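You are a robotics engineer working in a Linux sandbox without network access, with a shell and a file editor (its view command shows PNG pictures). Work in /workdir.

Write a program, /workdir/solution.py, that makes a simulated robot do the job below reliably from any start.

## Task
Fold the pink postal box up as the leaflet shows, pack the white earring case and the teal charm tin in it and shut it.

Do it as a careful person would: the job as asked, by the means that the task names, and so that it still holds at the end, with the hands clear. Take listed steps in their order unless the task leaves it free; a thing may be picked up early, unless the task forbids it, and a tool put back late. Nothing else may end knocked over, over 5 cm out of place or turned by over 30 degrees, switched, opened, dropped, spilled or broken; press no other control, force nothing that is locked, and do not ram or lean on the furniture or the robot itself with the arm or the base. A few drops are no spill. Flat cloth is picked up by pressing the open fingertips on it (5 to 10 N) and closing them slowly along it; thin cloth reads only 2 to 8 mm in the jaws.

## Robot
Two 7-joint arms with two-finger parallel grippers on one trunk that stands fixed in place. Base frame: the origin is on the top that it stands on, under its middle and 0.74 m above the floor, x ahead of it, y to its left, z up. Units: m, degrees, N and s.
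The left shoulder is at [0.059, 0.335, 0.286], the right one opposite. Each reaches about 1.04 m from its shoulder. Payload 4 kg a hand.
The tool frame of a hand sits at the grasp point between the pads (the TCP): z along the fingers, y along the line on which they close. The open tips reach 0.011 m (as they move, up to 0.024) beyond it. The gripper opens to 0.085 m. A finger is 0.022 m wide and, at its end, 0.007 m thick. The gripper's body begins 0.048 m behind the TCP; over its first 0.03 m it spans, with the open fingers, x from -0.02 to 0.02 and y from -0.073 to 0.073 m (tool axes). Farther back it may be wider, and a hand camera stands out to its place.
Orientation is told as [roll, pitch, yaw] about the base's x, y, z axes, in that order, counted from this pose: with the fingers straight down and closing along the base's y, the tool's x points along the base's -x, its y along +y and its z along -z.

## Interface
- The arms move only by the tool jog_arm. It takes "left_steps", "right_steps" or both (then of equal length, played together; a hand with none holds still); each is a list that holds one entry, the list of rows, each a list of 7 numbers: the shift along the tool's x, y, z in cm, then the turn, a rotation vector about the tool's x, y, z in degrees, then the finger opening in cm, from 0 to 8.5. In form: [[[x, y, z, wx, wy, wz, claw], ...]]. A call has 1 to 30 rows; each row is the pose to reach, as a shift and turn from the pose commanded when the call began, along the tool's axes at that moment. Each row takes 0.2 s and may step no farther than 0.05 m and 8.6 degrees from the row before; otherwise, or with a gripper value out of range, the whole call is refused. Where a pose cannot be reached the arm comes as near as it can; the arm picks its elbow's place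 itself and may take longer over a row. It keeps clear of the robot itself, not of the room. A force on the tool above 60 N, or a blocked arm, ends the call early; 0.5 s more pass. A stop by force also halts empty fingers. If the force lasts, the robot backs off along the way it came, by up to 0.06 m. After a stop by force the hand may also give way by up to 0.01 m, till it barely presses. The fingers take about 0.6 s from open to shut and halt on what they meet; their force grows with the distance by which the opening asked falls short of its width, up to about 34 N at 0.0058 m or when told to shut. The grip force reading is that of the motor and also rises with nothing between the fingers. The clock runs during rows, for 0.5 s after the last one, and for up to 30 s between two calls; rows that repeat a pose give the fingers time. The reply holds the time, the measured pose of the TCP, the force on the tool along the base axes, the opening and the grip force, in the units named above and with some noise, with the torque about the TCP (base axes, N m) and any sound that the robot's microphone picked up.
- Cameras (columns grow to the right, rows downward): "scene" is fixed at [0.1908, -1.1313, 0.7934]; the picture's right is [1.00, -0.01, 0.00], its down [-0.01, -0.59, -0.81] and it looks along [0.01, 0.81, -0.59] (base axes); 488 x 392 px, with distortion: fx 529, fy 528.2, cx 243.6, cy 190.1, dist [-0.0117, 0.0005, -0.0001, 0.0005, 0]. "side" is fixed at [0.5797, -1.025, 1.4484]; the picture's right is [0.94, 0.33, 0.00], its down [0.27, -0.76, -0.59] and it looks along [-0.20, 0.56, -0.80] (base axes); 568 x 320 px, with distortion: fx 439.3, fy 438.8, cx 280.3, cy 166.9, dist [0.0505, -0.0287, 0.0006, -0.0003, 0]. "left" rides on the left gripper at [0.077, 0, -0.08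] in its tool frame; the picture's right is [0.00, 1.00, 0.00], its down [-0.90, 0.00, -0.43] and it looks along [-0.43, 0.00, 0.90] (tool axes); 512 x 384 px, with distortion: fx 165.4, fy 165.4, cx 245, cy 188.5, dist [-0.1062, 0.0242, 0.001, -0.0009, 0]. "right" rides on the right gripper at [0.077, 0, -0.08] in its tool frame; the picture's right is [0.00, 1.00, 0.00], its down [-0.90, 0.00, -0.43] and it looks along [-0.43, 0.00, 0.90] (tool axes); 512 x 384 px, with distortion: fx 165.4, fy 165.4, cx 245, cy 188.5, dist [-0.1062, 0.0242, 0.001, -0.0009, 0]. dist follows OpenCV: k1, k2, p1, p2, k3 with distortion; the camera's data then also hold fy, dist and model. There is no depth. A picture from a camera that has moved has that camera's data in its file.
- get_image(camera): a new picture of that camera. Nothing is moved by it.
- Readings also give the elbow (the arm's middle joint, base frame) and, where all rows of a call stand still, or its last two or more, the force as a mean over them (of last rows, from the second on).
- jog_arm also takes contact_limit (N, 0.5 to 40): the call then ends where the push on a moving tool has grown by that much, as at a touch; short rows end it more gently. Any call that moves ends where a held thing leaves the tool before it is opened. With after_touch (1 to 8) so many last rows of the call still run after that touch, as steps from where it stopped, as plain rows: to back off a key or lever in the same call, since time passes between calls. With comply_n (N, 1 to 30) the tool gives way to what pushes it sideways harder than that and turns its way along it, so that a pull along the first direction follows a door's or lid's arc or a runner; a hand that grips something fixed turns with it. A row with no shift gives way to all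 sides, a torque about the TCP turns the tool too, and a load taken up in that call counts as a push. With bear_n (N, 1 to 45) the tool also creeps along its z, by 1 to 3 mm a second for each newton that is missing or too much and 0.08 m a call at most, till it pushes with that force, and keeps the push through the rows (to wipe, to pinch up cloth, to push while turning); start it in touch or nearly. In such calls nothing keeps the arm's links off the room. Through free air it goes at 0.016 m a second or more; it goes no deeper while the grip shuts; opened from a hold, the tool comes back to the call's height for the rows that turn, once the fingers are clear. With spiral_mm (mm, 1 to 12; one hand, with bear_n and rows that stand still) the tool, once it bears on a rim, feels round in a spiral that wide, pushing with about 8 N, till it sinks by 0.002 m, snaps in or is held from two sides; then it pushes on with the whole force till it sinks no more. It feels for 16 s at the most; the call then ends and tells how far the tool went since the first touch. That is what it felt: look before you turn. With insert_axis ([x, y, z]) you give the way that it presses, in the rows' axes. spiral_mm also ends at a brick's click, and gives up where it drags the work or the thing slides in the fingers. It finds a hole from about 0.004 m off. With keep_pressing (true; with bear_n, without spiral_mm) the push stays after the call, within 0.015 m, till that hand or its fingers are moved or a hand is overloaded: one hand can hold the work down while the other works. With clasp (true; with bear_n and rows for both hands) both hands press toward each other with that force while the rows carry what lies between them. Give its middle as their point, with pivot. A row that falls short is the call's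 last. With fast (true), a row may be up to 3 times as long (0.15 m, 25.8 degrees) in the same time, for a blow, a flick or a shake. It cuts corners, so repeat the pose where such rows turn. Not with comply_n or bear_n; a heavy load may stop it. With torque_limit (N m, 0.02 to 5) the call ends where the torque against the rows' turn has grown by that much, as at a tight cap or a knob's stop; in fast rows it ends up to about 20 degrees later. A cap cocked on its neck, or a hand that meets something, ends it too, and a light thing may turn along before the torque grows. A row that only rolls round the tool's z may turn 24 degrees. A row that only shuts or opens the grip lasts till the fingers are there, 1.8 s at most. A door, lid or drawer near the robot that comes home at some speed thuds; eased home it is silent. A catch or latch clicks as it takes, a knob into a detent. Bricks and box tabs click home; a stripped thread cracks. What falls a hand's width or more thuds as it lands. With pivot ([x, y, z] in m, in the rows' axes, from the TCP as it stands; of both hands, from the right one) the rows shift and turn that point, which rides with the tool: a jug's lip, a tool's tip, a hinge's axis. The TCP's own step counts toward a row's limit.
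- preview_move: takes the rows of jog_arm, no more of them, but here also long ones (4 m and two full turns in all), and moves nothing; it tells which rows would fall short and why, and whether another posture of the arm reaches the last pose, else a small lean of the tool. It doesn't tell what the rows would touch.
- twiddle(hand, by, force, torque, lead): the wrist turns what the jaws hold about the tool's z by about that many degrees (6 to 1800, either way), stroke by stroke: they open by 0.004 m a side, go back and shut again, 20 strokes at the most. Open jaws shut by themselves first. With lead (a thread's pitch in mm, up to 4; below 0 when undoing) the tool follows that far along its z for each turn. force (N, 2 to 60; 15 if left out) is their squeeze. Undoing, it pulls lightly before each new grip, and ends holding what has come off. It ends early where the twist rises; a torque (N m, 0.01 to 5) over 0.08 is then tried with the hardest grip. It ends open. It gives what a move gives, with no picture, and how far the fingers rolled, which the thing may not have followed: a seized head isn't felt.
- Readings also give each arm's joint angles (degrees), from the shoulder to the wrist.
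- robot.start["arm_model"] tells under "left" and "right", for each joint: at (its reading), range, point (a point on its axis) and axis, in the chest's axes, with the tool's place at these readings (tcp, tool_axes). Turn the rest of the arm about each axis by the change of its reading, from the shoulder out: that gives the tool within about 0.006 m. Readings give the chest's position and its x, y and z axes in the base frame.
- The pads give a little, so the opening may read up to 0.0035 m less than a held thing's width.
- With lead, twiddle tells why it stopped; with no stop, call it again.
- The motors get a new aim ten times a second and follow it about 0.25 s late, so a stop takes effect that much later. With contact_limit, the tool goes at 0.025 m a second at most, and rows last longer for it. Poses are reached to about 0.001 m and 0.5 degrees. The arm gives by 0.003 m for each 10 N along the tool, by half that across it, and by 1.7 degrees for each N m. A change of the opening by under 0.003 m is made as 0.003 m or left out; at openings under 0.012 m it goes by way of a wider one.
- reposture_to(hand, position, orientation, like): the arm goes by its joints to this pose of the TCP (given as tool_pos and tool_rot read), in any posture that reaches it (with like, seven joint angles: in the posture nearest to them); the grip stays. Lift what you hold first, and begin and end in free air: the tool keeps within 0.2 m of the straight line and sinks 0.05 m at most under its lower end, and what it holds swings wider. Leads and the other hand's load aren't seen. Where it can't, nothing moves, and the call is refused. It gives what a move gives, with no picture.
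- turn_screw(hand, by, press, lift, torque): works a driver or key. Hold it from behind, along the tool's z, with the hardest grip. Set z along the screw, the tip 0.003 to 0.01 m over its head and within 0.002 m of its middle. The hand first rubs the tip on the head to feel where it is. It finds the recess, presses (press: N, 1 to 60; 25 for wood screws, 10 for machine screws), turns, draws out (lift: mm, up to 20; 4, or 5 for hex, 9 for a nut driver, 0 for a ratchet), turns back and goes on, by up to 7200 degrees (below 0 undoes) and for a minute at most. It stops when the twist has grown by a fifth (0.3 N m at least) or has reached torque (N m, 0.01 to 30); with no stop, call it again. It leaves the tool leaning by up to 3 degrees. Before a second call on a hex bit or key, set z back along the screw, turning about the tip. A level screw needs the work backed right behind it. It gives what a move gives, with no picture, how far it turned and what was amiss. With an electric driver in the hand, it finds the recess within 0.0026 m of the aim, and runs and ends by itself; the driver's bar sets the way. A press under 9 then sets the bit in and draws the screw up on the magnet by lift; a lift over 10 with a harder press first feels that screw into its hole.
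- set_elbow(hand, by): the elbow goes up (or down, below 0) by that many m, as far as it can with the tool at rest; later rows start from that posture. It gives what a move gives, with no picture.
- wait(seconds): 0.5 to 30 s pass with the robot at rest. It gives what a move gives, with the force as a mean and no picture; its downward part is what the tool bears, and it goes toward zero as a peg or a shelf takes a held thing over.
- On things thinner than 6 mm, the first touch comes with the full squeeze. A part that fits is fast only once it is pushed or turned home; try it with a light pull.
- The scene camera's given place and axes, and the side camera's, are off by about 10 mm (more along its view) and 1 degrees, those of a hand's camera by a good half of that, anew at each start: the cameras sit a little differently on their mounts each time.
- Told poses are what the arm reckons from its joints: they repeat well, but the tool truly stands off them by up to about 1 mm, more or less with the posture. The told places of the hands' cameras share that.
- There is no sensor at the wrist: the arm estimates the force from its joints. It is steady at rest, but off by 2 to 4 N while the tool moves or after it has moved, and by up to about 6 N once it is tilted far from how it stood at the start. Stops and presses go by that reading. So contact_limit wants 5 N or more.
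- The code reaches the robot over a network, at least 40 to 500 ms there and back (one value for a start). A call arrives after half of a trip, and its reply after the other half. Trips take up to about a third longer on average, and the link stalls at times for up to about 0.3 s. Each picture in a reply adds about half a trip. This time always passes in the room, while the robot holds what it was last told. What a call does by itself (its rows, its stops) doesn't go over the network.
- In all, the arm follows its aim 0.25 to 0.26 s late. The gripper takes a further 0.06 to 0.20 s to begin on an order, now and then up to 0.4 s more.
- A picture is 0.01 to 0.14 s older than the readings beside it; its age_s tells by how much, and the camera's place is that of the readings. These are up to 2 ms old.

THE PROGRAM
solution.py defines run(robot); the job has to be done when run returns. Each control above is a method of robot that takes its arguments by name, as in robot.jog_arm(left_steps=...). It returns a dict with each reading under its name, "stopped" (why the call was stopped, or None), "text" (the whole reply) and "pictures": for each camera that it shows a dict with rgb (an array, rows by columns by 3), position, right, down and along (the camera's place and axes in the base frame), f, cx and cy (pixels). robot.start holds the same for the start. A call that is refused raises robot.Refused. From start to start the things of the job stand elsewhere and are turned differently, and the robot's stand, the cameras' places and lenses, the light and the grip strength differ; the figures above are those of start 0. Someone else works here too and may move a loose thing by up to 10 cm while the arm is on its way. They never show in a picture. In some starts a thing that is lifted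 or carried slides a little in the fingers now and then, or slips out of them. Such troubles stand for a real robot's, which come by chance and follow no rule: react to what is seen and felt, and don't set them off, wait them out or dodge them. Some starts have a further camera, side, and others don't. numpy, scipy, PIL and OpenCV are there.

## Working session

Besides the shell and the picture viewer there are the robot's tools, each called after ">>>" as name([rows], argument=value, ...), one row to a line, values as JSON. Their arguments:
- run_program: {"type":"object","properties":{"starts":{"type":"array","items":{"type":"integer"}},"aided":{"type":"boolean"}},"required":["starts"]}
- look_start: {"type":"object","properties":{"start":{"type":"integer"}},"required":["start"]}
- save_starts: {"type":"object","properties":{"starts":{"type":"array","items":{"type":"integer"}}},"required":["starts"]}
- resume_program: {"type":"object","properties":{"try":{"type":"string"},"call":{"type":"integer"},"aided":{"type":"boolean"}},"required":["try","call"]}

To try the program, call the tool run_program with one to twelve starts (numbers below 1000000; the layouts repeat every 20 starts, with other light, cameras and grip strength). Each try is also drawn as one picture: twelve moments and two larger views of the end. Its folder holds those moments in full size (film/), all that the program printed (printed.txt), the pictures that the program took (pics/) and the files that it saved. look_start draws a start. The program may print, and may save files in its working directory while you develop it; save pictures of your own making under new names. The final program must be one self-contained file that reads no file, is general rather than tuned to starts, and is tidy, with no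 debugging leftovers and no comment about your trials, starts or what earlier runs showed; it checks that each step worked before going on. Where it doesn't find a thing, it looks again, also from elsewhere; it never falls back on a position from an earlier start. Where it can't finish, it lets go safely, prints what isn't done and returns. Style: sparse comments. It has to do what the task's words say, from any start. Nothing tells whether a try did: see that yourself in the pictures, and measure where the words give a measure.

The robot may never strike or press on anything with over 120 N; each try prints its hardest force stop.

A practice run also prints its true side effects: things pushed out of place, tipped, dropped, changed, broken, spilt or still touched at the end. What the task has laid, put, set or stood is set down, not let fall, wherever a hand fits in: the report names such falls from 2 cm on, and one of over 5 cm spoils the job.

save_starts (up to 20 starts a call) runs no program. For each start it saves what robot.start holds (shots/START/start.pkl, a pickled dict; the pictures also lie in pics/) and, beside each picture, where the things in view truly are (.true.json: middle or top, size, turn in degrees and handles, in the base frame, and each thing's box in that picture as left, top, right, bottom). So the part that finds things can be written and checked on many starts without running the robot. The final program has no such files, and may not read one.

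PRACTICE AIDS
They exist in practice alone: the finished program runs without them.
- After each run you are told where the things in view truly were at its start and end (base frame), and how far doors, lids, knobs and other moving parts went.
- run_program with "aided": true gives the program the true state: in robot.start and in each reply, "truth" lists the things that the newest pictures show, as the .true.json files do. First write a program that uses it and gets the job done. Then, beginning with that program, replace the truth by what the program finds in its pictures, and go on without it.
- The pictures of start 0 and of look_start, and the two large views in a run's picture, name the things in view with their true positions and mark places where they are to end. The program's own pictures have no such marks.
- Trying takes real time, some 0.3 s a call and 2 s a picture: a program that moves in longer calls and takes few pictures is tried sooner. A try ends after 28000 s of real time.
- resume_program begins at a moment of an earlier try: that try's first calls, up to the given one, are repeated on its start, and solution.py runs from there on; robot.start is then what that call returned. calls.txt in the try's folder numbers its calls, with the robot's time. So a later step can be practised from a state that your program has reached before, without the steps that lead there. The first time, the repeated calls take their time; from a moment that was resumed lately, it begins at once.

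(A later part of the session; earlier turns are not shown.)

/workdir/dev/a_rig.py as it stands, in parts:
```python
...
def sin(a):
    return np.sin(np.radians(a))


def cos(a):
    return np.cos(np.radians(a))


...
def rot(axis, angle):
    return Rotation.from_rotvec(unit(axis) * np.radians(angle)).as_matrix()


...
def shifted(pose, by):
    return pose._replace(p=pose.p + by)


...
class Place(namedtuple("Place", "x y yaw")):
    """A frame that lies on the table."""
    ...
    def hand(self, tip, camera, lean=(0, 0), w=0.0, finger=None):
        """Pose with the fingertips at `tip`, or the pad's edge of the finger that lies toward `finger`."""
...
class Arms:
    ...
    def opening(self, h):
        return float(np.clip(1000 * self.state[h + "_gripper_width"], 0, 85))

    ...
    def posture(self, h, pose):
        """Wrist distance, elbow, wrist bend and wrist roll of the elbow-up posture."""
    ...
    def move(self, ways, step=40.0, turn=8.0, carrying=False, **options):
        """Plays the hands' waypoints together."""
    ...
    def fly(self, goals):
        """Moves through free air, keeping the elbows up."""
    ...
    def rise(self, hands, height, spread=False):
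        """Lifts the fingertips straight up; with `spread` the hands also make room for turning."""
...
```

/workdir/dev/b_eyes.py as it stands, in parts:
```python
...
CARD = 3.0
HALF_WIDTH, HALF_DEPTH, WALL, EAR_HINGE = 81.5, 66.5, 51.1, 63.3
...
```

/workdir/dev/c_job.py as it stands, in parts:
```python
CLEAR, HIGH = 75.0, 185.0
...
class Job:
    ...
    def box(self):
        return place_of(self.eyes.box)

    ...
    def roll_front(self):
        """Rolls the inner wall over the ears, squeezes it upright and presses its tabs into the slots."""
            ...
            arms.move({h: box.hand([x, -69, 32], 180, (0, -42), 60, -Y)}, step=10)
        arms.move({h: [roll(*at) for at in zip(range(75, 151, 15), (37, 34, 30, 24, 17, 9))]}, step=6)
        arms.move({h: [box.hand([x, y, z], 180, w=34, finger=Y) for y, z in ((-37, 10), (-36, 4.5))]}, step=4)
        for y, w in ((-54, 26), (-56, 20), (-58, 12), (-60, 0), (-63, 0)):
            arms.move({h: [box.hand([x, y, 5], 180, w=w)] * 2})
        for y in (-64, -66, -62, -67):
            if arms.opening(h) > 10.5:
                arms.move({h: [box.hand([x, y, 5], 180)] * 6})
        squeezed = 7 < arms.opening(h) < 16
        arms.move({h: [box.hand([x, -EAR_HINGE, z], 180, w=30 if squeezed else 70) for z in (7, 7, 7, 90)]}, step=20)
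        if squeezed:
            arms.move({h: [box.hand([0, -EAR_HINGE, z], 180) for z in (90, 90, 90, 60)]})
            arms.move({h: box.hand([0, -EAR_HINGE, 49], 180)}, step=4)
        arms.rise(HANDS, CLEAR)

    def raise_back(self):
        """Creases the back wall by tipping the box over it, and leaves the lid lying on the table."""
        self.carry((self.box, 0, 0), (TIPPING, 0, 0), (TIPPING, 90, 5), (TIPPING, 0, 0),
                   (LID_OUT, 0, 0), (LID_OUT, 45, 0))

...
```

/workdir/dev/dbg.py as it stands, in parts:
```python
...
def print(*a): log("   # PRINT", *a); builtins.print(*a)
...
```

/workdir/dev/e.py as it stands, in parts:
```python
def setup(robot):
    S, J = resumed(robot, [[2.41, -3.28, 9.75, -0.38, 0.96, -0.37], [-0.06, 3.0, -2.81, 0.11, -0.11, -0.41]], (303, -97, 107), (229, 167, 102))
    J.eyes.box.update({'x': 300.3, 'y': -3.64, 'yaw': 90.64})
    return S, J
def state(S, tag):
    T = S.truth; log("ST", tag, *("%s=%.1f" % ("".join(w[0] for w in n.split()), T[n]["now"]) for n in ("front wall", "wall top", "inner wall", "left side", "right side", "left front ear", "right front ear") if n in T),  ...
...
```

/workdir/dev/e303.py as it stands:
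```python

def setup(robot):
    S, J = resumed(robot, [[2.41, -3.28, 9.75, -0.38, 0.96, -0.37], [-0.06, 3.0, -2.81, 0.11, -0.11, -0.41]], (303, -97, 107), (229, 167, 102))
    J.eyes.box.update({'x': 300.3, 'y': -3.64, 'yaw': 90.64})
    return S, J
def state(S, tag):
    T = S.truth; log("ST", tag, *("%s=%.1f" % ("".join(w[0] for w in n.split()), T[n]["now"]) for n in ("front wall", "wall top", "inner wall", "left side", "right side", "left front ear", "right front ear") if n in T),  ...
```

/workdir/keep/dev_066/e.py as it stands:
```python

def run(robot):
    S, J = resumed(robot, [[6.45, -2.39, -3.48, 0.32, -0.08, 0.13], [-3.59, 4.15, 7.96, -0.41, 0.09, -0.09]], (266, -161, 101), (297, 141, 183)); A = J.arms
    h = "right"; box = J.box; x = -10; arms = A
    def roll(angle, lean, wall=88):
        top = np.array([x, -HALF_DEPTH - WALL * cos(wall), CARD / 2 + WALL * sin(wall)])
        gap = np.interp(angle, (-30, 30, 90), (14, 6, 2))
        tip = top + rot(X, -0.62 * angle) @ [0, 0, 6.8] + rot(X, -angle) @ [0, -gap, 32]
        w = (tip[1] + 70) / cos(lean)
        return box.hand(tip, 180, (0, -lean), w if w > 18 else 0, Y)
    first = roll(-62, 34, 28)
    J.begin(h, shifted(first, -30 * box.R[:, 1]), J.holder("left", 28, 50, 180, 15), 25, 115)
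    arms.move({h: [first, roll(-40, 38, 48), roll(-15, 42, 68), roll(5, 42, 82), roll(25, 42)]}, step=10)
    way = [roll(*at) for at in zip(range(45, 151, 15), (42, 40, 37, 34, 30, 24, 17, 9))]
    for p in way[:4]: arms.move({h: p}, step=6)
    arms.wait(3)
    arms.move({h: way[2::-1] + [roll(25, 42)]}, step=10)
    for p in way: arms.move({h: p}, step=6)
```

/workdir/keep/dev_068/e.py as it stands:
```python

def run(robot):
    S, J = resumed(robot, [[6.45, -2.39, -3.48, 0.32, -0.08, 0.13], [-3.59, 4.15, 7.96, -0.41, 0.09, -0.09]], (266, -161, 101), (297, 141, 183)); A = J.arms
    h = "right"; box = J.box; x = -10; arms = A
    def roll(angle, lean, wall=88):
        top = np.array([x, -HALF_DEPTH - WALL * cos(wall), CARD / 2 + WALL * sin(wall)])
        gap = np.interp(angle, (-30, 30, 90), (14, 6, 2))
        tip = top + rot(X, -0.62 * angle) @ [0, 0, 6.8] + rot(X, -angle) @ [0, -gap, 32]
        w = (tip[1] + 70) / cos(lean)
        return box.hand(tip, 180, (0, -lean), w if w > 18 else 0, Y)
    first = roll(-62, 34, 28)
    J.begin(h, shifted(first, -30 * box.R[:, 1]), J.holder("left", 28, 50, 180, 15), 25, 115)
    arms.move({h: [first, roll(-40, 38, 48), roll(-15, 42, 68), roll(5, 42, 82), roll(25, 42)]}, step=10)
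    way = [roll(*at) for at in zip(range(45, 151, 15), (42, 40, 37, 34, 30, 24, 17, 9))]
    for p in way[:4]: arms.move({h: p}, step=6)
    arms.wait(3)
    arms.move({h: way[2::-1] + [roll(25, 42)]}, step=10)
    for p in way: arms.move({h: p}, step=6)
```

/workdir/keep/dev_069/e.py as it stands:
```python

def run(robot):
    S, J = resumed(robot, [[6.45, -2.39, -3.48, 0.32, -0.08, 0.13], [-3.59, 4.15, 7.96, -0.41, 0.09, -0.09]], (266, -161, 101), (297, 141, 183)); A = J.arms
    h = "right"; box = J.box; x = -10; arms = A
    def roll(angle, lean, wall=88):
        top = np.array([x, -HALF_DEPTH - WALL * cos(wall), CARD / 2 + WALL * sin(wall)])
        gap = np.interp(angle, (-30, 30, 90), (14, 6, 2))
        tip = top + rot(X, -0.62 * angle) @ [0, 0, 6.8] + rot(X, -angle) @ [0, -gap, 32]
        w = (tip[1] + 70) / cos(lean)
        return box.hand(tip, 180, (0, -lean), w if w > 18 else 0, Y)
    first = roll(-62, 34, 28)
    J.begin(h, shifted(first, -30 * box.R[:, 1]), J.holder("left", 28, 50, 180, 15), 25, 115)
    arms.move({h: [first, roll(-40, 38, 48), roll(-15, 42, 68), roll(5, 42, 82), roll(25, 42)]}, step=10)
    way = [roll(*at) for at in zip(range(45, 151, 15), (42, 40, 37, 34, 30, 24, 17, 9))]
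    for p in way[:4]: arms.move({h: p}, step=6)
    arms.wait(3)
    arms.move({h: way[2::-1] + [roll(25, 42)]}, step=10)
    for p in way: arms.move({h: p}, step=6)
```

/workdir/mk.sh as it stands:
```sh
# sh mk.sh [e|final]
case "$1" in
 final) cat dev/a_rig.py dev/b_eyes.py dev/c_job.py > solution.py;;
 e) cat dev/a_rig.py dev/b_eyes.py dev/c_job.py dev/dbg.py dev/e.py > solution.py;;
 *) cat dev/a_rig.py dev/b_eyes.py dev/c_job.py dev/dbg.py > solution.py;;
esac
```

```bash
cd /workdir && cat dev/e303.py > dev/e.py && cat >> dev/e.py <<'EOF'
def run(robot):
    S, J = setup(robot); h = "right"; box = J.box; x = -10; arms = J.arms
    def roll(angle, lean, wall=88):
        top = np.array([x, -HALF_DEPTH - WALL * cos(wall), CARD / 2 + WALL * sin(wall)])
        gap = np.interp(angle, (-30, 30, 90), (14, 6, 2))
        radius = np.interp(angle, (45, 90), (32, 25))
        tip = top + rot(X, -0.62 * angle) @ [0, 0, 6.8] + rot(X, -angle) @ [0, -gap, radius]
        w = (tip[1] + 70) / cos(lean)
        return box.hand(tip, 180, (0, -lean), w if w > 18 else 0, Y)
    for at in [(-62, 34, 28), (-40, 38, 48), (-15, 42, 68), (5, 42, 82), (25, 42), (45, 42), (60, 40), *zip(range(75, 151, 15), (37, 34, 30, 24, 17, 9))]:
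        arms.move({h: roll(*at)}, step=8 if at[0] < 70 else 6); state(S, at[0])
EOF
sh mk.sh e
```

```text
(no output)
```

>>> resume_program(try="070_start303", call=172, aided=true)

```text
start 303: the program ran to its end; ended at 350 s after 17 calls; force stops 0; side effects: pb board was pushed out of place; pb box is still touched; pb box inner is still touched; picture: runs/072_start303/film.png
truly, at the start (base frame, m): pink postal box middle [0.303, -0.097, 0.002], turned 107.0 degrees; white earring case middle [0.273, 0.176, 0.017], turned -78.0 degrees; pink postal box inside top [0.301, -0.097, 0.003], turned 107.0 degrees; teal charm tin middle [0.187, 0.158, 0.017], turned -78.0 degrees; pink postal box inner wall middle [0.445, -0.052, 0.002], turned to -0.0 degrees (shut 90.0, open 0.0); pink postal box wall top middle [0.418, -0.061, 0.002], turned to -0.0 degrees (shut 90.0, open 0.0); pink postal box front wall middle [0.391, -0.069, 0.002], turned to -0.0 degrees (shut 90.0, open 0.0); pink postal box left front ear middle [0.423, -0.171, 0.002], turned to -0.0 degrees (shut 90.0, open 0.0); pink postal box right front ear middle [0.359, 0.033, 0.002], turned to -0.0 degrees (shut 90.0, open 0.0); pink postal box left side middle [0.334, -0.199, 0.002], turned to -0.0 degrees (shut 90.0, open 0.0); pink postal box right side middle [0.271, 0.005, 0.002], turned to -0.0 degrees (shut 90.0, open 0.0); pink postal box back wall middle [0.214, -0.124, 0.002], turned to -0.0 degrees (shut 90.0, open 0.0); pink postal box left back ear middle [0.247, -0.226, 0.002], turned to 0.0 degrees (shut 90.0, open 0.0); pink postal box right back ear middle [0.183, -0.022, 0.002], turned to 0.0 degrees (shut 90.0, open 0.0); order board middle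 [0.229, 0.167, 0.006], turned -78.0 degrees
truly, at the end (base frame, m): pink postal box middle [0.3, -0.005, 0.002], turned 91.0 degrees; white earring case middle [0.334, 0.239, 0.017], turned -90.0 degrees; pink postal box inside top [0.298, -0.005, 0.003], turned 91.0 degrees; teal charm tin middle [0.246, 0.238, 0.017], turned -90.0 degrees; pink postal box wall top middle [0.364, -0.003, 0.052], turned to 97.5 degrees (shut 90.0, open 0.0); pink postal box front wall middle [0.367, -0.003, 0.027], turned to 88.5 degrees (shut 90.0, open 0.0); pink postal box inner wall middle [0.346, -0.004, 0.031], turned to 47.7 degrees (shut 90.0, open 0.0); pink postal box left front ear middle [0.364, -0.056, 0.027], turned to 89.5 degrees (shut 90.0, open 0.0); pink postal box back wall middle [0.208, -0.006, 0.002], turned to 0.1 degrees (shut 90.0, open 0.0); pink postal box right back ear middle [0.207, 0.081, 0.027], turned to -11.7 degrees (shut 90.0, open 0.0); pink postal box right front ear middle [0.363, 0.049, 0.027], turned to 89.5 degrees (shut 90.0, open 0.0); pink postal box right side middle [0.299, 0.077, 0.027], turned to 90.2 degrees (shut 90.0, open 0.0); pink postal box left side middle [0.301, -0.086, 0.027], turned to 90.2 degrees (shut 90.0, open 0.0); pink postal box left back ear middle [0.21, -0.094, 0.027], turned to -12.6 degrees (shut 90.0, open 0.0); pink postal box lid middle [0.121, -0.007, 0.002], turned to -0.1 degrees (shut 90.0, open 0.0); pink postal box right lid wing middle [0.116, 0.088, 0.002], turned to 0.0 degrees (shut 90.0, open 0.0)
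truly, parts that move: pink postal box inner wall turns from 90 (shut) to 0 (open) degrees: -0 at the start, -0 to 47.7 on the way, 47.7 at the end; pink postal box wall top turns from 90 (shut) to 0 (open) degrees: -0 at the start, -0 to 97.5 on the way, 97.5 at the end; pink postal box front wall turns from 90 (shut) to 0 (open) degrees: -0 at the start, -0 to 91.8 on the way, 88.5 at the end; pink postal box left front ear turns from 90 (shut) to 0 (open) degrees: -0 at the start, -0 to 102 on the way, 89.5 at the end; pink postal box right front ear turns from 90 (shut) to 0 (open) degrees: -0 at the start, -0 to 102.6 on the way, 89.5 at the end; pink postal box left side turns from 90 (shut) to 0 (open) degrees: -0 at the start, -0 to 90.2 on the way, 90.2 at the end; pink postal box right side turns from 90 (shut) to 0 (open) degrees: -0 at the start, -0 to 90.2 on the way, 90.2 at the end; pink postal box back wall turns from 90 (shut) to 0 (open) degrees: -0 at the start, -0 to 0.7 on the way, 0.1 at the end
```

```bash
cd /workdir && grep -h "^ST" runs/072*/log.txt | cut -c1-140; for d in runs/06[5-8]_* runs/070_*; do echo -n "$d: "; grep -E "roll_front" $d/log.txt | sed -E 's/#[0-9]+ roll_front\+//; s/ F[-0-9,]+//g; s/ (lbe|rbe|bw|l)=[-0-9]+//g; s/ Q[lr][-0-9,]+//g; s/box\([-0-9,]+\)//' | sed -n '1,2p' | tr '\n' '|' | cut -c1-170; echo; done
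```

```text
ST -62 fw=40.6 wt=0.5 iw=0.7 ls=83.3 rs=83.6 lfe=82.9 rfe=83.3 [-2.2  1.3  1.2] [-3.4  2.6 22.5] w0.0 
ST -40 fw=49.5 wt=0.5 iw=0.7 ls=83.3 rs=83.6 lfe=82.9 rfe=83.3 [-0.6  0.3  0.3] [-3.4  2.6 22.5] w0.0 
ST -15 fw=67.6 wt=1.9 iw=1.5 ls=82.4 rs=82.8 lfe=85.2 rfe=85.4 [1.1 1.6 0.6] [-3.3  2.5 22.3] w0.0 
ST 5 fw=82.3 wt=3.1 iw=2.6 ls=82.2 rs=82.5 lfe=88.1 rfe=88.2 [1.2 1.5 0.6] [-3.2  2.3 22.2] w0.0 
ST 25 fw=90.6 wt=7.9 iw=6.5 ls=82.2 rs=82.5 lfe=90.8 rfe=90.8 [0.  0.9 1.2] [-3.3  2.3 22.3] w0.0 
ST 45 fw=91.4 wt=18.7 iw=13.3 ls=82.0 rs=82.3 lfe=98.6 rfe=99.1 [ 1.6 -0.6  2.4] [-3.2  2.3 22.2] w31.9 
ST 60 fw=91.8 wt=33.4 iw=13.2 ls=81.9 rs=82.2 lfe=102.0 rfe=102.6 [-0.3 -0.9  5.6] [-3.3  2.5 22.7] w38.3 
ST 75 fw=91.4 wt=49.5 iw=11.9 ls=81.8 rs=82.1 lfe=98.3 rfe=98.7 [-0.6  1.3  3.8] [-3.2  2.2 22.2] w42.0 
ST 90 fw=90.6 wt=61.7 iw=14.2 ls=83.6 rs=83.6 lfe=98.0 rfe=98.0 [-2.1  0.   6.4] [-3.2  2.2 22.3] w39.7 
ST 105 fw=87.1 wt=84.9 iw=11.7 ls=88.2 rs=88.2 lfe=92.3 rfe=92.4 [-1.   0.7  4.5] [-3.   2.1 22.3] w36.8 
ST 120 fw=87.2 wt=96.4 iw=12.6 ls=89.9 rs=89.9 lfe=89.7 rfe=89.7 [-2.2  2.6  6. ] [-3.   2.3 22.4] w34.5 
ST 135 fw=88.0 wt=97.5 iw=27.0 ls=90.2 rs=90.2 lfe=90.1 rfe=90.1 [-0.9 -0.5  6.9] [-3.1  2.  22.1] w29.3 
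ST 150 fw=88.5 wt=97.5 iw=47.6 ls=90.2 rs=90.2 lfe=89.5 rfe=89.5 [-4.  -0.5  7.5] [-1.  -1.   2.4] w22.3 
runs/065_start103: 14 fw=92 iw=14 lfe=102 rfe=104 rs=82 wt=32 w41.9|20 fw=89 iw=52 lfe=90 ls=90 rfe=90 rs=90 wt=97 w26.9|

runs/065_start109: 14 fw=91 iw=14 lfe=96 rfe=95 rs=83 wt=35 w41.6|   20 ['stopped in row 10 (right hand): the held thing left the tool; the commanded pose is now the measured one']|

runs/065_start111: 14 fw=91 iw=13 lfe=97 ls=83 rfe=98 wt=36 w41.5|   20 ['stopped in row 10 (right hand): the held thing left the tool; the commanded pose is now the measured one']|

runs/065_start118: 14 fw=92 iw=13 lfe=100 rfe=102 rs=82 wt=34 w41.6|20 fw=88 iw=56 lfe=90 ls=89 rfe=90 rs=89 wt=91 w27.2|

runs/065_start124: 14 fw=92 iw=13 lfe=99 ls=82 rfe=100 rs=82 wt=34 w41.6|   20 ['stopped in row 10 (right hand): the held thing left the tool; the commanded pose is now the measured one']|

runs/065_start135: 14 fw=91 iw=14 lfe=100 ls=83 rfe=98 wt=33 w41.6|20 fw=88 iw=49 lfe=90 ls=90 rfe=90 rs=90 wt=97 w27.5|

runs/066_start105: 14 fw=92 iw=14 lfe=101 rfe=104 wt=32 w41.7|20 fw=88 iw=48 lfe=90 ls=90 rfe=90 rs=90 wt=97 w28.1|

runs/066_start110: 14 fw=91 iw=13 lfe=99 ls=83 rfe=98 rs=82 wt=34 w41.6|20 fw=88 iw=50 lfe=90 ls=90 rfe=90 rs=90 wt=97 w26.0|

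runs/066_start112: 14 fw=91 iw=13 lfe=96 rfe=96 wt=35 w41.6|20 fw=88 iw=48 lfe=90 ls=90 rfe=90 rs=90 wt=97 w27.6|

runs/066_start115: 14 fw=91 iw=13 lfe=96 rfe=97 wt=35 w41.7|   20 ['stopped in row 10 (right hand): the held thing left the tool; the commanded pose is now the measured one']|

runs/066_start126: 14 fw=91 iw=13 lfe=98 ls=83 rfe=98 wt=35 w41.6|20 fw=89 iw=47 lfe=90 ls=90 rfe=90 rs=90 wt=97 w27.2|

runs/066_start134: 14 fw=91 iw=13 lfe=98 rfe=98 rs=82 wt=34 w42.1|20 fw=88 iw=50 lfe=90 ls=90 rfe=90 rs=90 wt=97 w27.1|

runs/067_start200: 14 fw=91 iw=13 lfe=100 ls=83 rfe=99 rs=82 wt=33 w41.6|20 fw=88 iw=49 lfe=90 ls=90 rfe=90 rs=90 wt=97 w26.8|

runs/067_start202: 14 fw=92 iw=13 lfe=102 ls=83 rfe=99 rs=82 wt=35 w42.0|   20 ['stopped in row 10 (right hand): the held thing left the tool; the commanded pose is now the measured one']|

runs/067_start204: 14 fw=91 iw=14 lfe=98 ls=82 rfe=99 wt=35 w41.4|20 fw=89 iw=52 lfe=90 ls=90 rfe=90 rs=90 wt=97 w25.1|

runs/067_start207: 14 fw=92 iw=13 lfe=100 ls=82 rfe=101 rs=83 wt=34 w41.5|20 fw=88 iw=51 lfe=90 ls=90 rfe=90 rs=90 wt=97 w25.2|

runs/067_start208: 14 fw=91 iw=13 lfe=96 ls=84 rfe=96 wt=34 w42.0|   20 ['stopped in row 10 (right hand): the held thing left the tool; the commanded pose is now the measured one']|

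runs/067_start211: 14 fw=92 iw=13 lfe=101 rfe=99 rs=82 wt=35 w42.2|20 fw=88 iw=49 lfe=90 ls=90 rfe=90 rs=90 wt=97 w27.4|

runs/067_start213: 14 fw=91 iw=13 lfe=100 rfe=99 wt=34 w41.7|   20 ['stopped in row 10 (right hand): the held thing left the tool; the commanded pose is now the measured one']|

runs/067_start216: 14 fw=91 iw=13 lfe=98 ls=83 rfe=100 wt=35 w41.6|   20 ['stopped in row 10 (right hand): the held thing left the tool; the commanded pose is now the measured one']|

runs/067_start217: 14 fw=92 iw=13 lfe=104 ls=82 rfe=106 wt=33 w41.1|20 fw=88 iw=48 lfe=90 ls=90 rfe=90 rs=90 wt=97 w26.7|

runs/067_start219: 14 fw=91 iw=14 lfe=97 rfe=97 wt=34 w41.5|20 fw=88 iw=48 lfe=90 ls=90 rfe=90 rs=90 wt=97 w27.5|

runs/068_start201: 14 fw=91 iw=13 lfe=95 rfe=94 wt=35 w41.5|20 fw=89 iw=48 lfe=90 ls=90 rfe=90 rs=90 wt=97 w26.4|

runs/068_start209: 14 fw=92 iw=14 lfe=100 ls=82 rfe=101 rs=83 wt=32 w41.6|20 fw=88 iw=51 lfe=90 ls=90 rfe=90 rs=90 wt=97 w25.2|

runs/068_start210: 14 fw=92 iw=14 lfe=103 rfe=105 rs=82 wt=30 w41.7|20 fw=88 iw=49 lfe=90 ls=90 rfe=90 rs=90 wt=97 w26.9|

runs/068_start212: 14 fw=91 iw=14 lfe=98 rfe=96 rs=83 wt=34 w41.6|20 fw=88 iw=49 lfe=90 ls=90 rfe=90 rs=90 wt=97 w25.2|

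runs/068_start215: 14 fw=92 iw=14 lfe=101 rfe=101 wt=34 w41.2|20 fw=88 iw=50 lfe=90 ls=90 rfe=90 rs=90 wt=97 w26.9|

runs/068_start219: 14 fw=92 iw=13 lfe=104 ls=82 rfe=104 rs=82 wt=33 w41.5|20 fw=88 iw=48 lfe=90 ls=90 rfe=90 rs=90 wt=97 w27.3|

runs/070_start303: 14 fw=92 iw=13 lfe=100 rfe=100 rs=82 wt=33 w41.2|20 fw=88 iw=101 lfe=89 rfe=89 rs=84 wt=38 w25.5|

runs/070_start316: 14 fw=91 iw=14 lfe=98 rfe=96 wt=35 w41.6|20 fw=88 iw=49 lfe=90 ls=90 rfe=90 rs=90 wt=97 w27.2|
```

```bash
cd /workdir && tail -12 runs/072*/log.txt | cut -c1-260; cat runs/072*/calls.txt | tail -6 | cut -c1-200; grep -E "roll_front" runs/067_start202/log.txt | cut -c1-200
```

```text
#12  ls=84 rs=84 wt=62 F-3,2,22 F-2,0,6 w39.7
ST 90 fw=90.6 wt=61.7 iw=14.2 ls=83.6 rs=83.6 lfe=98.0 rfe=98.0 [-2.1  0.   6.4] [-3.2  2.2 22.3] w39.7 
#13  fw=87 iw=12 lfe=92 ls=88 rfe=92 rs=88 wt=85 F-3,2,22 F-1,1,4 w36.8
ST 105 fw=87.1 wt=84.9 iw=11.7 ls=88.2 rs=88.2 lfe=92.3 rfe=92.4 [-1.   0.7  4.5] [-3.   2.1 22.3] w36.8 
#14  lfe=90 ls=90 rfe=90 rs=90 wt=96 F-3,2,22 F-2,3,6 w34.5
ST 120 fw=87.2 wt=96.4 iw=12.6 ls=89.9 rs=89.9 lfe=89.7 rfe=89.7 [-2.2  2.6  6. ] [-3.   2.3 22.4] w34.5 
#15  iw=27 F-3,2,22 F-1,-0,7 w29.3
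ST 135 fw=88.0 wt=97.5 iw=27.0 ls=90.2 rs=90.2 lfe=90.1 rfe=90.1 [-0.9 -0.5  6.9] [-3.1  2.  22.1] w29.3 
   #16  ['stopped in row 2 (right hand): the held thing left the tool; the commanded pose is now the measured one']
#16  iw=45 F-1,-1,2 F-1,1,5 w22.9
#17  iw=48 F-1,-1,2 F-4,-0,8 w22.3
ST 150 fw=88.5 wt=97.5 iw=47.6 ls=90.2 rs=90.2 lfe=89.5 rfe=89.5 [-4.  -0.5  7.5] [-1.  -1.   2.4] w22.3 
184 344.0 s jog_arm
185 345.3 s jog_arm
186 346.6 s jog_arm
187 347.9 s jog_arm
188 349.6 s jog_arm
189 350.4 s jog_arm
#175 roll_front+14 fw=92 iw=13 lfe=102 ls=83 rfe=99 rs=82 wt=35 F-4,4,21 F2,-1,4 w42.0
   #176 roll_front+20 ['stopped in row 10 (right hand): the held thing left the tool; the commanded pose is now the measured one']
#176 roll_front+20 box(294,-8,2,93,0) fw=89 iw=47 lfe=90 ls=90 rfe=90 rs=90 wt=97 F-2,1,4 F-0,1,2 w26.8
#177 roll_front+20 F-2,6,26 F-1,0,6 w26.0
#178 roll_front+21 iw=52 F-2,5,26 F-1,2,2 w34.8
#179 roll_front+23 iw=62 F-2,5,26 F2,0,-1 w27.2
#180 roll_front+23 iw=70 wt=92 F-2,5,26 F1,0,-1 w25.2
#181 roll_front+23 iw=89 wt=79 F-3,5,27 F4,0,0 w19.6
#182 roll_front+23 iw=109 wt=71 F-3,5,26 F5,-2,1 w9.2
#183 roll_front+23 F-3,5,26 F2,-2,2 w9.2
#184 roll_front+28 iw=101 wt=78 F-3,5,26 F-1,-1,-0 w30.4
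#185 roll_front+30 F-3,4,26 F-0,0,2
   #186 roll_front+31 ['heard: click, click']
#186 roll_front+31 iw=98 wt=81 F-3,4,26 F-2,-2,12
#187 roll_front+32 F-0,1,-3 F-0,2,-1
```

```bash
cd /workdir && python3 - <<'EOF'
s=open('dev/c_job.py').read()
a="""            gap = np.interp(angle, (-30, 30, 90), (14, 6, 2))
            tip = top + rot(X, -0.62 * angle) @ [0, 0, 6.8] + rot(X, -angle) @ [0, -gap, 32]
"""
b="""            # The finger strokes toward the fold, which draws the wall off the ears and lets them settle.
            gap, radius = np.interp(angle, (-30, 30, 90), (14, 6, 2)), np.interp(angle, (30, 110, 150), (33, 23, 28))
            tip = top + rot(X, -0.62 * angle) @ [0, 0, 6.8] + rot(X, -angle) @ [0, -gap, radius]
"""
assert a in s
open('dev/c_job.py','w').write(s.replace(a,b))
EOF
cat dev/e303.py > dev/e.py && cat >> dev/e.py <<'EOF'
def run(robot):
    S, J = setup(robot); arms = J.arms
    J.eyes.box["x"] += 0
    arms.aim["left"] = shifted(arms.aim["left"], -7 * Z)
    J.begin = lambda *a: None
    J.roll_front(); state(S, "end")
EOF
sh mk.sh e
```

```text
(no output)
```

>>> resume_program(try="070_start303", call=172, aided=true)

```text
start 303: the program ran to its end; ended at 357 s after 17 calls; force stops 0; side effects: pb board was pushed out of place; picture: runs/073_start303/film.png
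truly, at the start (base frame, m): pink postal box middle [0.303, -0.097, 0.002], turned 107.0 degrees; white earring case middle [0.273, 0.176, 0.017], turned -78.0 degrees; pink postal box inside top [0.301, -0.097, 0.003], turned 107.0 degrees; teal charm tin middle [0.187, 0.158, 0.017], turned -78.0 degrees; pink postal box inner wall middle [0.445, -0.052, 0.002], turned to -0.0 degrees (shut 90.0, open 0.0); pink postal box wall top middle [0.418, -0.061, 0.002], turned to -0.0 degrees (shut 90.0, open 0.0); pink postal box front wall middle [0.391, -0.069, 0.002], turned to -0.0 degrees (shut 90.0, open 0.0); pink postal box left front ear middle [0.423, -0.171, 0.002], turned to -0.0 degrees (shut 90.0, open 0.0); pink postal box right front ear middle [0.359, 0.033, 0.002], turned to -0.0 degrees (shut 90.0, open 0.0); pink postal box left side middle [0.334, -0.199, 0.002], turned to -0.0 degrees (shut 90.0, open 0.0); pink postal box right side middle [0.271, 0.005, 0.002], turned to -0.0 degrees (shut 90.0, open 0.0); pink postal box back wall middle [0.214, -0.124, 0.002], turned to -0.0 degrees (shut 90.0, open 0.0); pink postal box left back ear middle [0.247, -0.226, 0.002], turned to 0.0 degrees (shut 90.0, open 0.0); pink postal box right back ear middle [0.183, -0.022, 0.002], turned to 0.0 degrees (shut 90.0, open 0.0); order board middle [0.229, 0.167, 0.006], turned -78.0 degrees
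truly, at the end (base frame, m): pink postal box middle [0.299, -0.005, 0.002], turned 91.0 degrees; white earring case middle [0.334, 0.239, 0.017], turned -90.0 degrees; pink postal box inside top [0.297, -0.005, 0.003], turned 91.0 degrees; teal charm tin middle [0.246, 0.238, 0.017], turned -90.0 degrees; pink postal box wall top middle [0.362, -0.003, 0.053], turned to 81.2 degrees (shut 90.0, open 0.0); pink postal box inner wall middle [0.358, -0.003, 0.028], turned to 97.9 degrees (shut 90.0, open 0.0); pink postal box front wall middle [0.365, -0.003, 0.027], turned to 89.5 degrees (shut 90.0, open 0.0); pink postal box right front ear middle [0.361, 0.049, 0.028], turned to 89.6 degrees (shut 90.0, open 0.0); pink postal box left front ear middle [0.363, -0.056, 0.027], turned to 89.6 degrees (shut 90.0, open 0.0); pink postal box right back ear middle [0.206, 0.081, 0.027], turned to -11.7 degrees (shut 90.0, open 0.0); pink postal box right side middle [0.297, 0.077, 0.027], turned to 88.9 degrees (shut 90.0, open 0.0); pink postal box back wall middle [0.206, -0.007, 0.002], turned to 0.0 degrees (shut 90.0, open 0.0); pink postal box left side middle [0.3, -0.087, 0.027], turned to 89.1 degrees (shut 90.0, open 0.0); pink postal box left back ear middle [0.21, -0.095, 0.027], turned to -12.6 degrees (shut 90.0, open 0.0); pink postal box lid middle [0.119, -0.009, 0.002], turned to -0.0 degrees (shut 90.0, open 0.0); pink postal box right lid wing middle [0.114, 0.087, 0.002], turned to 0.0 degrees (shut 90.0, open 0.0)
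truly, parts that move: pink postal box inner wall turns from 90 (shut) to 0 (open) degrees: -0 at the start, -0 to 109.3 on the way, 97.9 at the end; pink postal box wall top turns from 90 (shut) to 0 (open) degrees: -0 at the start, -0 to 97.4 on the way, 81.2 at the end; pink postal box front wall turns from 90 (shut) to 0 (open) degrees: -0 at the start, -0 to 91.5 on the way, 89.5 at the end; pink postal box left front ear turns from 90 (shut) to 0 (open) degrees: -0 at the start, -0 to 99.6 on the way, 89.6 at the end; pink postal box right front ear turns from 90 (shut) to 0 (open) degrees: -0 at the start, -0 to 100.1 on the way, 89.6 at the end; pink postal box left side turns from 90 (shut) to 0 (open) degrees: -0 at the start, -0 to 90.1 on the way, 89.1 at the end; pink postal box right side turns from 90 (shut) to 0 (open) degrees: -0 at the start, -0 to 90.1 on the way, 88.9 at the end; pink postal box back wall turns from 90 (shut) to 0 (open) degrees: -0 at the start, -0 to 0.7 on the way, 0 at the end
```

```bash
cd /workdir && cut -c1-160 runs/073*/log.txt
```

```text
#4 roll_front+15 box(300,-4,1,91,0) case(334,239,17,-90,0) tin(246,238,17,-90,0) fw=92 iw=12 lbe=-13 lfe=100 ls=82 rbe=-12 rfe=100 rs=82 wt=32 F-3,2,22 F2,1,4 w
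#5 roll_front+21 fw=88 iw=47 lfe=90 ls=90 rfe=90 rs=90 wt=97 F-3,2,23 F-2,-1,4 w24.9
#6 roll_front+22 iw=55 F-3,2,22 F-4,-1,3 w33.9
#7 roll_front+24 iw=75 wt=88 F-3,2,22 F0,-2,3 w24.9
   #8 roll_front+24 ['stopped in row 2 (right hand): the held thing left the tool; the commanded pose is now the measured one']
#8 roll_front+24 box(297,-4,2,91,0) iw=101 wt=72 F-1,-1,-1 F-1,-1,2 w15.1
   #9 roll_front+24 ['stopped in row 1 (right hand): the held thing left the tool; the commanded pose is now the measured one']
#9 roll_front+24 iw=93 F-1,-1,2 F-1,1,2 w22.0
#10 roll_front+24 wt=77 F-3,2,19 F-0,1,0 w19.7
#11 roll_front+24 iw=108 wt=70 F-3,2,19 F1,0,-2 w11.3
#12 roll_front+24 fw=90 F-3,1,18 F1,-1,-0 w9.3
#13 roll_front+24 F-3,2,18 F-4,-2,1 w9.3
#14 roll_front+29 box(299,-5,2,91,0) iw=103 wt=76 F-2,2,18 F-2,2,0 w29.9
#15 roll_front+31 F-2,2,18 F-3,-0,1
   #16 roll_front+32 ['heard: click, click']
#16 roll_front+32 iw=98 wt=81 F-2,1,18 F-2,-1,10
#17 roll_front+33 F0,-1,0 F-3,1,-1
ST end fw=89.5 wt=81.2 iw=97.9 ls=89.1 rs=88.9 lfe=89.6 rfe=89.6 [-3.   0.6 -1.2] [ 0.2 -1.3  0. ] w0.0 
```

```bash
cd /workdir && grep -nE "^ *#(18[5-9]|19[0-9]|20[0-9]) " runs/070_start303/log.txt | cut -c1-170; cat > /tmp/rch.py <<'EOF'
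exec(open('/workdir/dev/a_rig.py').read())
class R: start={"chest position":[0,0,.286],"left_tool_pos":[.4,.1,.3],"left_tool_rot":[0,0,0],"left_gripper_width":.08,"right_tool_pos":[.4,-.1,.3],"right_tool_rot":[0,0,0],"right_gripper_width":.08}
A=Arms(R); box=Place(300,0,90)
for cam in (0,-30,-60,-90):
  for lean in ((25,0),(25,-10),(20,-15),(15,-30)):
    print(cam,lean,[tuple(int(v) for v in (lambda r:(r[0],r[1][1],r[2],r[3]))(A.posture("left",box.hand([x,-63,z],cam,lean)))) for x,z in ((55,49),(160,75))])
print(A.posture("left",box.hand([32,54,3],180,(6,0))))
EOF
python3 /tmp/rch.py
```

```text
86:#191 LOOK t=364  a0.84 (301,-4,91) err 0.8,0.1,-0.4 front:43/50 top:73/29 inner:29/69 e++:0/-12 e-+:0/-13
87:#194 begin+4 F-0,-0,0 F-0,-1,1 w60.9
88:#195 begin+5 F-3,3,23 F-1,1,2 w60.9
89:#196 roll_front+19 fw=81 lfe=88 ls=85 rfe=88 rs=85 F-2,3,23 F1,1,-2 w60.9
90:#197 roll_front+20 fw=88 iw=107 ls=87 rs=87 wt=42 F-2,3,23 F-3,0,1 w27.3
91:#198 roll_front+21 F-2,3,23 F-1,-0,3 w34.5
92:#199 roll_front+23 iw=118 F-2,3,23 F-2,-0,0 w25.2
93:   #200 roll_front+23 ['stopped in row 2 (right hand): the held thing left the tool; the commanded pose is now the measured one']
94:#200 roll_front+23 box(302,-5,2,91,1) fw=90 wt=44 F-0,0,2 F0,-0,1 w22.0
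95:#201 roll_front+23 iw=121 F-2,2,24 F5,0,2 w20.0
96:#202 roll_front+23 lfe=90 rfe=90 wt=52 F-2,2,24 F5,-2,2 w13.6
97:#203 roll_front+23 wt=57 F-2,2,23 F3,-1,1 w9.3
98:#204 roll_front+23 F-2,2,24 F-1,-3,2 w9.3
99:#205 roll_front+28 fw=52 iw=72 lfe=85 rfe=85 wt=30 F-2,2,23 F-1,-1,1 w29.9
100:#206 roll_front+30 fw=49 iw=83 wt=34 F-2,2,23 F-1,1,2
101:#207 roll_front+31 F-2,2,23 F-5,-2,21
102:#208 roll_front+32 iw=72 wt=30 F-0,-1,0 F0,0,-2
0 (25, 0) [(337, 241, 24, -118), (317, 312, 31, -100)]
0 (25, -10) [(388, 244, 37, -116), (370, 312, 43, -101)]
0 (20, -15) [(425, 231, 44, -119), (402, 297, 48, -105)]
0 (15, -30) [(507, 212, 65, -122), (481, 278, 67, -108)]
-30 (25, 0) [(337, 241, 24, -88), (317, 312, 31, -70)]
-30 (25, -10) [(388, 244, 37, -86), (370, 312, 43, -71)]
-30 (20, -15) [(425, 231, 44, -89), (402, 297, 48, -75)]
-30 (15, -30) [(507, 212, 65, -92), (481, 278, 67, -78)]
-60 (25, 0) [(337, 241, 24, -58), (317, 312, 31, -40)]
-60 (25, -10) [(388, 244, 37, -56), (370, 312, 43, -41)]
-60 (20, -15) [(425, 231, 44, -59), (402, 297, 48, -45)]
-60 (15, -30) [(507, 212, 65, -62), (481, 278, 67, -48)]
-90 (25, 0) [(337, 241, 24, -28), (317, 312, 31, -10)]
-90 (25, -10) [(388, 244, 37, -26), (370, 312, 43, -11)]
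-90 (20, -15) [(425, 231, 44, -29), (402, 297, 48, -15)]
-90 (15, -30) [(507, 212, 65, -32), (481, 278, 67, -18)]
(325.94248167880676, array([194.62340065, 139.59922832, 636.52116361]), np.float64(12.058792085626525), np.float64(34.76382599886415))
```

```bash
cd /workdir && python3 - <<'EOF'
s=open('dev/c_job.py').read()
a="""        squeezed = 7 < arms.opening(h) < 16
"""
b="""        squeezed = 7 < arms.opening(h) < 16
        if squeezed and self.attempt:
            # Tabs that do not catch by themselves are pressed down while the walls are still held.
            aside, over, near, down = (box.hand([along, -EAR_HINGE, z], 0, (25, 0))
                                       for along, z in ((170, CLEAR), (58, CLEAR), (58, 62), (58, 49)))
            arms.rise(["left"], CLEAR)
            arms.move({"left": shifted(arms.aim["left"], 130 * box.R[:, 0])})
            arms.fly({"left": aside})
            arms.move({"left": [over, near]}, step=20)
            arms.move({"left": down}, step=4)
"""
assert a in s
open('dev/c_job.py','w').write(s.replace(a,b))
EOF
cat dev/e303.py > dev/e.py && cat >> dev/e.py <<'EOF'
def run(robot):
    S, J = setup(robot); arms = J.arms
    J.attempt = 1
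    J.roll_front(); state(S, "end")
EOF
sh mk.sh e; grep -n "def lock_front" -A18 dev/c_job.py
```

```text
453:    def lock_front(self):
454-        def look():
455-            if self.arms.clicks:
456-                self.eyes.box.update(LATCHED)
457-                self.eyes.locked.update(LATCHED)
458-                self.look()
459-            else:
460-                half_rolled = [dict(front=front, top=a, inner=a) for front in (45, 65, 88) for a in (4, 30, 55, 88)]
461-                self.look("front", guesses=half_rolled)
462-
463-        def roll():
464-            self.fold("front", 32, self.bring_blank, self.fold_front)
465-            self.arms.clicks = 0
466-            self.roll_front()
467-
468-        self.repeat(roll, look, lambda: self.eyes.locked)
469-
470-    def fold_back(self):
471-        box, ready = self.eyes.box, partial(self.bring_box, LID_OUT)
```

>>> resume_program(try="070_start303", call=191, aided=true)

```text
start 303: the program ran to its end; ended at 411 s after 26 calls; force stops 0; side effects: pb board was pushed out of place; picture: runs/074_start303/film.png
truly, at the start (base frame, m): pink postal box middle [0.303, -0.097, 0.002], turned 107.0 degrees; white earring case middle [0.273, 0.176, 0.017], turned -78.0 degrees; pink postal box inside top [0.301, -0.097, 0.003], turned 107.0 degrees; teal charm tin middle [0.187, 0.158, 0.017], turned -78.0 degrees; pink postal box inner wall middle [0.445, -0.052, 0.002], turned to -0.0 degrees (shut 90.0, open 0.0); pink postal box wall top middle [0.418, -0.061, 0.002], turned to -0.0 degrees (shut 90.0, open 0.0); pink postal box front wall middle [0.391, -0.069, 0.002], turned to -0.0 degrees (shut 90.0, open 0.0); pink postal box left front ear middle [0.423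, -0.171, 0.002], turned to -0.0 degrees (shut 90.0, open 0.0); pink postal box right front ear middle [0.359, 0.033, 0.002], turned to -0.0 degrees (shut 90.0, open 0.0); pink postal box left side middle [0.334, -0.199, 0.002], turned to -0.0 degrees (shut 90.0, open 0.0); pink postal box right side middle [0.271, 0.005, 0.002], turned to -0.0 degrees (shut 90.0, open 0.0); pink postal box back wall middle [0.214, -0.124, 0.002], turned to -0.0 degrees (shut 90.0, open 0.0); pink postal box left back ear middle [0.247, -0.226, 0.002], turned to 0.0 degrees (shut 90.0, open 0.0); pink postal box right back ear middle [0.183, -0.022, 0.002], turned to 0.0 degrees (shut 90.0, open 0.0); order board middle [0.229, 0.167, 0.006], turned -78.0 degrees
truly, at the end (base frame, m): pink postal box middle [0.297, -0.006, 0.002], turned 91.0 degrees; white earring case middle [0.334, 0.239, 0.017], turned -90.0 degrees; pink postal box inside top [0.296, -0.006, 0.003], turned 91.0 degrees; teal charm tin middle [0.246, 0.238, 0.017], turned -90.0 degrees; pink postal box inner wall middle [0.37, -0.004, 0.055], turned to 65.9 degrees (shut 90.0, open 0.0); pink postal box wall top middle [0.395, -0.004, 0.045], turned to 47.0 degrees (shut 90.0, open 0.0); pink postal box right front ear middle [0.362, 0.049, 0.029], turned to 84.7 degrees (shut 90.0, open 0.0); pink postal box front wall middle [0.38, -0.004, 0.022], turned to 51.8 degrees (shut 90.0, open 0.0); pink postal box left front ear middle [0.364, -0.058, 0.029], turned to 84.8 degrees (shut 90.0, open 0.0); pink postal box right side middle [0.295, 0.077, 0.027], turned to 86.6 degrees (shut 90.0, open 0.0); pink postal box left side middle [0.299, -0.089, 0.027], turned to 86.8 degrees (shut 90.0, open 0.0); pink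 postal box right back ear middle [0.204, 0.08, 0.027], turned to -11.6 degrees (shut 90.0, open 0.0); pink postal box back wall middle [0.205, -0.008, 0.002], turned to 0.0 degrees (shut 90.0, open 0.0); pink postal box left back ear middle [0.208, -0.097, 0.027], turned to -12.6 degrees (shut 90.0, open 0.0); order board middle [0.289, 0.239, 0.006], turned -90.0 degrees; pink postal box lid middle [0.118, -0.01, 0.002], turned to -0.0 degrees (shut 90.0, open 0.0)
truly, parts that move: pink postal box inner wall turns from 90 (shut) to 0 (open) degrees: -0 at the start, -0 to 123.4 on the way, 65.9 at the end; pink postal box wall top turns from 90 (shut) to 0 (open) degrees: -0 at the start, -0 to 83.4 on the way, 47 at the end; pink postal box front wall turns from 90 (shut) to 0 (open) degrees: -0 at the start, -0 to 91.6 on the way, 51.8 at the end; pink postal box left front ear turns from 90 (shut) to 0 (open) degrees: -0 at the start, -0 to 100 on the way, 84.8 at the end; pink postal box right front ear turns from 90 (shut) to 0 (open) degrees: -0 at the start, -0 to 100.5 on the way, 84.7 at the end; pink postal box left side turns from 90 (shut) to 0 (open) degrees: -0 at the start, -0 to 88.8 on the way, 86.8 at the end; pink postal box right side turns from 90 (shut) to 0 (open) degrees: -0 at the start, -0 to 88.8 on the way, 86.6 at the end; pink postal box back wall turns from 90 (shut) to 0 (open) degrees: -0 at the start, -1.9 to 0.7 on the way, 0 at the end
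```

```bash
cd /workdir && cut -c1-160 runs/074*/log.txt
```

```text
#6 begin+4 box(300,-5,2,91,0) board(289,239,6,-90,0) case(334,239,17,-90,0) tin(246,238,17,-90,0) fw=50 iw=69 lbe=-13 lfe=84 ls=87 rbe=-12 rfe=84 rs=86 wt=29 F0
#7 begin+5 F-2,3,22 F-1,1,1 w60.9
#8 roll_front+20 fw=83 lfe=89 ls=85 rfe=89 rs=85 F-2,2,22 F3,1,-0 w60.9
#9 roll_front+21 fw=89 iw=104 wt=40 F-2,2,22 F-3,-0,11 w23.2
#10 roll_front+22 iw=107 F-2,2,22 F-0,-1,2 w33.9
#11 roll_front+24 iw=115 ls=86 rs=86 F-2,2,22 F3,0,1 w27.5
#12 roll_front+24 iw=120 wt=47 F-2,2,23 F4,-1,1 w18.8
#13 roll_front+24 fw=90 iw=123 wt=48 F-3,2,22 F-0,-1,-0 w14.8
#14 roll_front+24 iw=121 wt=58 F-3,2,22 F2,-0,-1 w9.3
#15 roll_front+24 ls=88 rs=88 F-3,2,22 F-2,-0,1 w9.3
#16 roll_front+33 wt=59 F-0,-1,-0 F-2,-0,2 w9.3
#17 roll_front+34 iw=120 F2,-2,-2 F-2,-0,2 w9.3
#18 roll_front+35 F-0,-1,-1 F-2,-0,2 w9.3
#19 roll_front+35 F-0,-1,-2 F-3,-1,2 w9.3
#21 roll_front+36 F-0,-1,0 F-2,0,2 w9.3
#22 roll_front+37 F-5,4,28 F-2,-1,2 w9.3
#23 roll_front+38 box(300,-6,3,91,2) bw=-2 fw=88 iw=68 wt=82 F-1,2,21 F-1,1,0 w30.4
#24 roll_front+40 F-1,2,21 F-1,1,3
#25 roll_front+41 F-1,4,24 F-0,-1,6
#26 roll_front+42 box(297,-6,2,91,0) bw=0 fw=52 iw=66 lfe=85 rfe=85 wt=47 F-1,-1,0 F-1,0,1
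ST end fw=51.8 wt=47.0 iw=65.9 ls=86.8 rs=86.7 lfe=84.9 rfe=84.7 [-1.4  0.1  1.1] [-1.1 -0.7  0.2] w0.0 
```

```bash
cd /workdir && python3 - <<'EOF'
s=open('dev/c_job.py').read()
i=s.index("        if squeezed and self.attempt:"); j=s.index("        arms.move({h: [box.hand([x, -EAR_HINGE, z], 180, w=30 if")
s=s[:i]+"""        if squeezed and self.attempt:
            self.seat_tabs()
"""+s[j:]
a="    def raise_back(self):\n"
b='''    def seat_tabs(self):
        """The left hand presses on the rolled wall while the right one eases its grip and squeezes again."""
        arms, box = self.arms, self.box
        aside, over, near, down = (box.hand([x, -EAR_HINGE, z], 0, (25, 0))
                                   for x, z in ((170, CLEAR), (58, CLEAR), (58, 62), (58, 49)))
        arms.rise(["left"], CLEAR)
        arms.move({"left": shifted(arms.aim["left"], 130 * box.R[:, 0])})
        arms.fly({"left": aside})
        arms.move({"left": [over, near]}, step=20)
        arms.move({"left": down}, step=4)
        for w in (15, 0):
            arms.move({"right": [arms.aim["right"]._replace(w=w)] * 3})
        arms.move({"left": [over, aside]}, step=20)

'''
s=s.replace(a,b+a)
open('dev/c_job.py','w').write(s)
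EOF
sh mk.sh e
```

```text
(no output)
```

>>> resume_program(try="070_start303", call=191, aided=true)

```text
start 303: the program ran to its end; ended at 418 s after 30 calls; force stops 0; side effects: pb board was pushed out of place; pb box front is still touched; pb box inner is still touched; pb box flap is still touched; picture: runs/075_start303/film.png
truly, at the start (base frame, m): pink postal box middle [0.303, -0.097, 0.002], turned 107.0 degrees; white earring case middle [0.273, 0.176, 0.017], turned -78.0 degrees; pink postal box inside top [0.301, -0.097, 0.003], turned 107.0 degrees; teal charm tin middle [0.187, 0.158, 0.017], turned -78.0 degrees; pink postal box inner wall middle [0.445, -0.052, 0.002], turned to -0.0 degrees (shut 90.0, open 0.0); pink postal box wall top middle [0.418, -0.061, 0.002], turned to -0.0 degrees (shut 90.0, open 0.0); pink postal box front wall middle [0.391, -0.069, 0.002], turned to -0.0 degrees (shut 90.0, open 0.0); pink postal box left front ear middle [0.423, -0.171, 0.002], turned to -0.0 degrees (shut 90.0, open 0.0); pink postal box right front ear middle [0.359, 0.033, 0.002], turned to -0.0 degrees (shut 90.0, open 0.0); pink postal box left side middle [0.334, -0.199, 0.002], turned to -0.0 degrees (shut 90.0, open 0.0); pink postal box right side middle [0.271, 0.005, 0.002], turned to -0.0 degrees (shut 90.0, open 0.0); pink postal box back wall middle [0.214, -0.124, 0.002], turned to -0.0 degrees (shut 90.0, open 0.0); pink postal box left back ear middle [0.247, -0.226, 0.002], turned to 0.0 degrees (shut 90.0, open 0.0); pink postal box right back ear middle [0.183, -0.022, 0.002], turned to 0.0 degrees (shut 90.0, open 0.0); order board middle [0.229, 0.167, 0.006], turned -78.0 degrees
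truly, at the end (base frame, m): pink postal box middle [0.301, 0.005, 0.069], turned 91.0 degrees; white earring case middle [0.334, 0.239, 0.017], turned -90.0 degrees; pink postal box inside top [0.299, 0.005, 0.07], turned 91.0 degrees; teal charm tin middle [0.246, 0.238, 0.017], turned -90.0 degrees; pink postal box inner wall middle [0.361, 0.006, 0.098], turned to 118.0 degrees (shut 90.0, open 0.0); pink postal box front wall middle [0.367, 0.006, 0.095], turned to 90.4 degrees (shut 90.0, open 0.0); pink postal box wall top middle [0.364, 0.007, 0.122], turned to 61.6 degrees (shut 90.0, open 0.0); pink postal box left front ear middle [0.364, -0.047, 0.097], turned to 89.9 degrees (shut 90.0, open 0.0); pink postal box right front ear middle [0.363, 0.059, 0.094], turned to 89.9 degrees (shut 90.0, open 0.0); pink postal box left side middle [0.302, -0.077, 0.096], turned to 88.4 degrees (shut 90.0, open 0.0); pink postal box right side middle [0.3, 0.087, 0.092], turned to 88.4 degrees (shut 90.0, open 0.0); order board middle [0.289, 0.239, 0.006], turned -90.0 degrees; pink postal box back wall middle [0.209, 0.004, 0.064], turned to -7.8 degrees (shut 90.0, open 0.0); pink postal box left back ear middle [0.211, -0.084, 0.095], turned to -12.6 degrees (shut 90.0, open 0.0); pink postal box right back ear middle [0.209, 0.092, 0.091], turned to -11.6 degrees (shut 90.0, open 0.0); pink postal box lid middle [0.124, 0.002, 0.046], turned to -5.4 degrees (shut 90.0, open 0.0)
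truly, parts that move: pink postal box inner wall turns from 90 (shut) to 0 (open) degrees: -0 at the start, -0 to 122.3 on the way, 118 at the end; pink postal box wall top turns from 90 (shut) to 0 (open) degrees: -0 at the start, -0 to 61.6 on the way, 61.6 at the end; pink postal box front wall turns from 90 (shut) to 0 (open) degrees: -0 at the start, -0 to 90.5 on the way, 90.4 at the end; pink postal box left front ear turns from 90 (shut) to 0 (open) degrees: -0 at the start, -0 to 90 on the way, 89.9 at the end; pink postal box right front ear turns from 90 (shut) to 0 (open) degrees: -0 at the start, -0 to 90 on the way, 89.9 at the end; pink postal box left side turns from 90 (shut) to 0 (open) degrees: -0 at the start, -0 to 88.4 on the way, 88.4 at the end; pink postal box right side turns from 90 (shut) to 0 (open) degrees: -0 at the start, -0 to 88.4 on the way, 88.4 at the end; pink postal box back wall turns from 90 (shut) to 0 (open) degrees: -0 at the start, -7.8 to 0.6 on the way, -7.8 at the end
```

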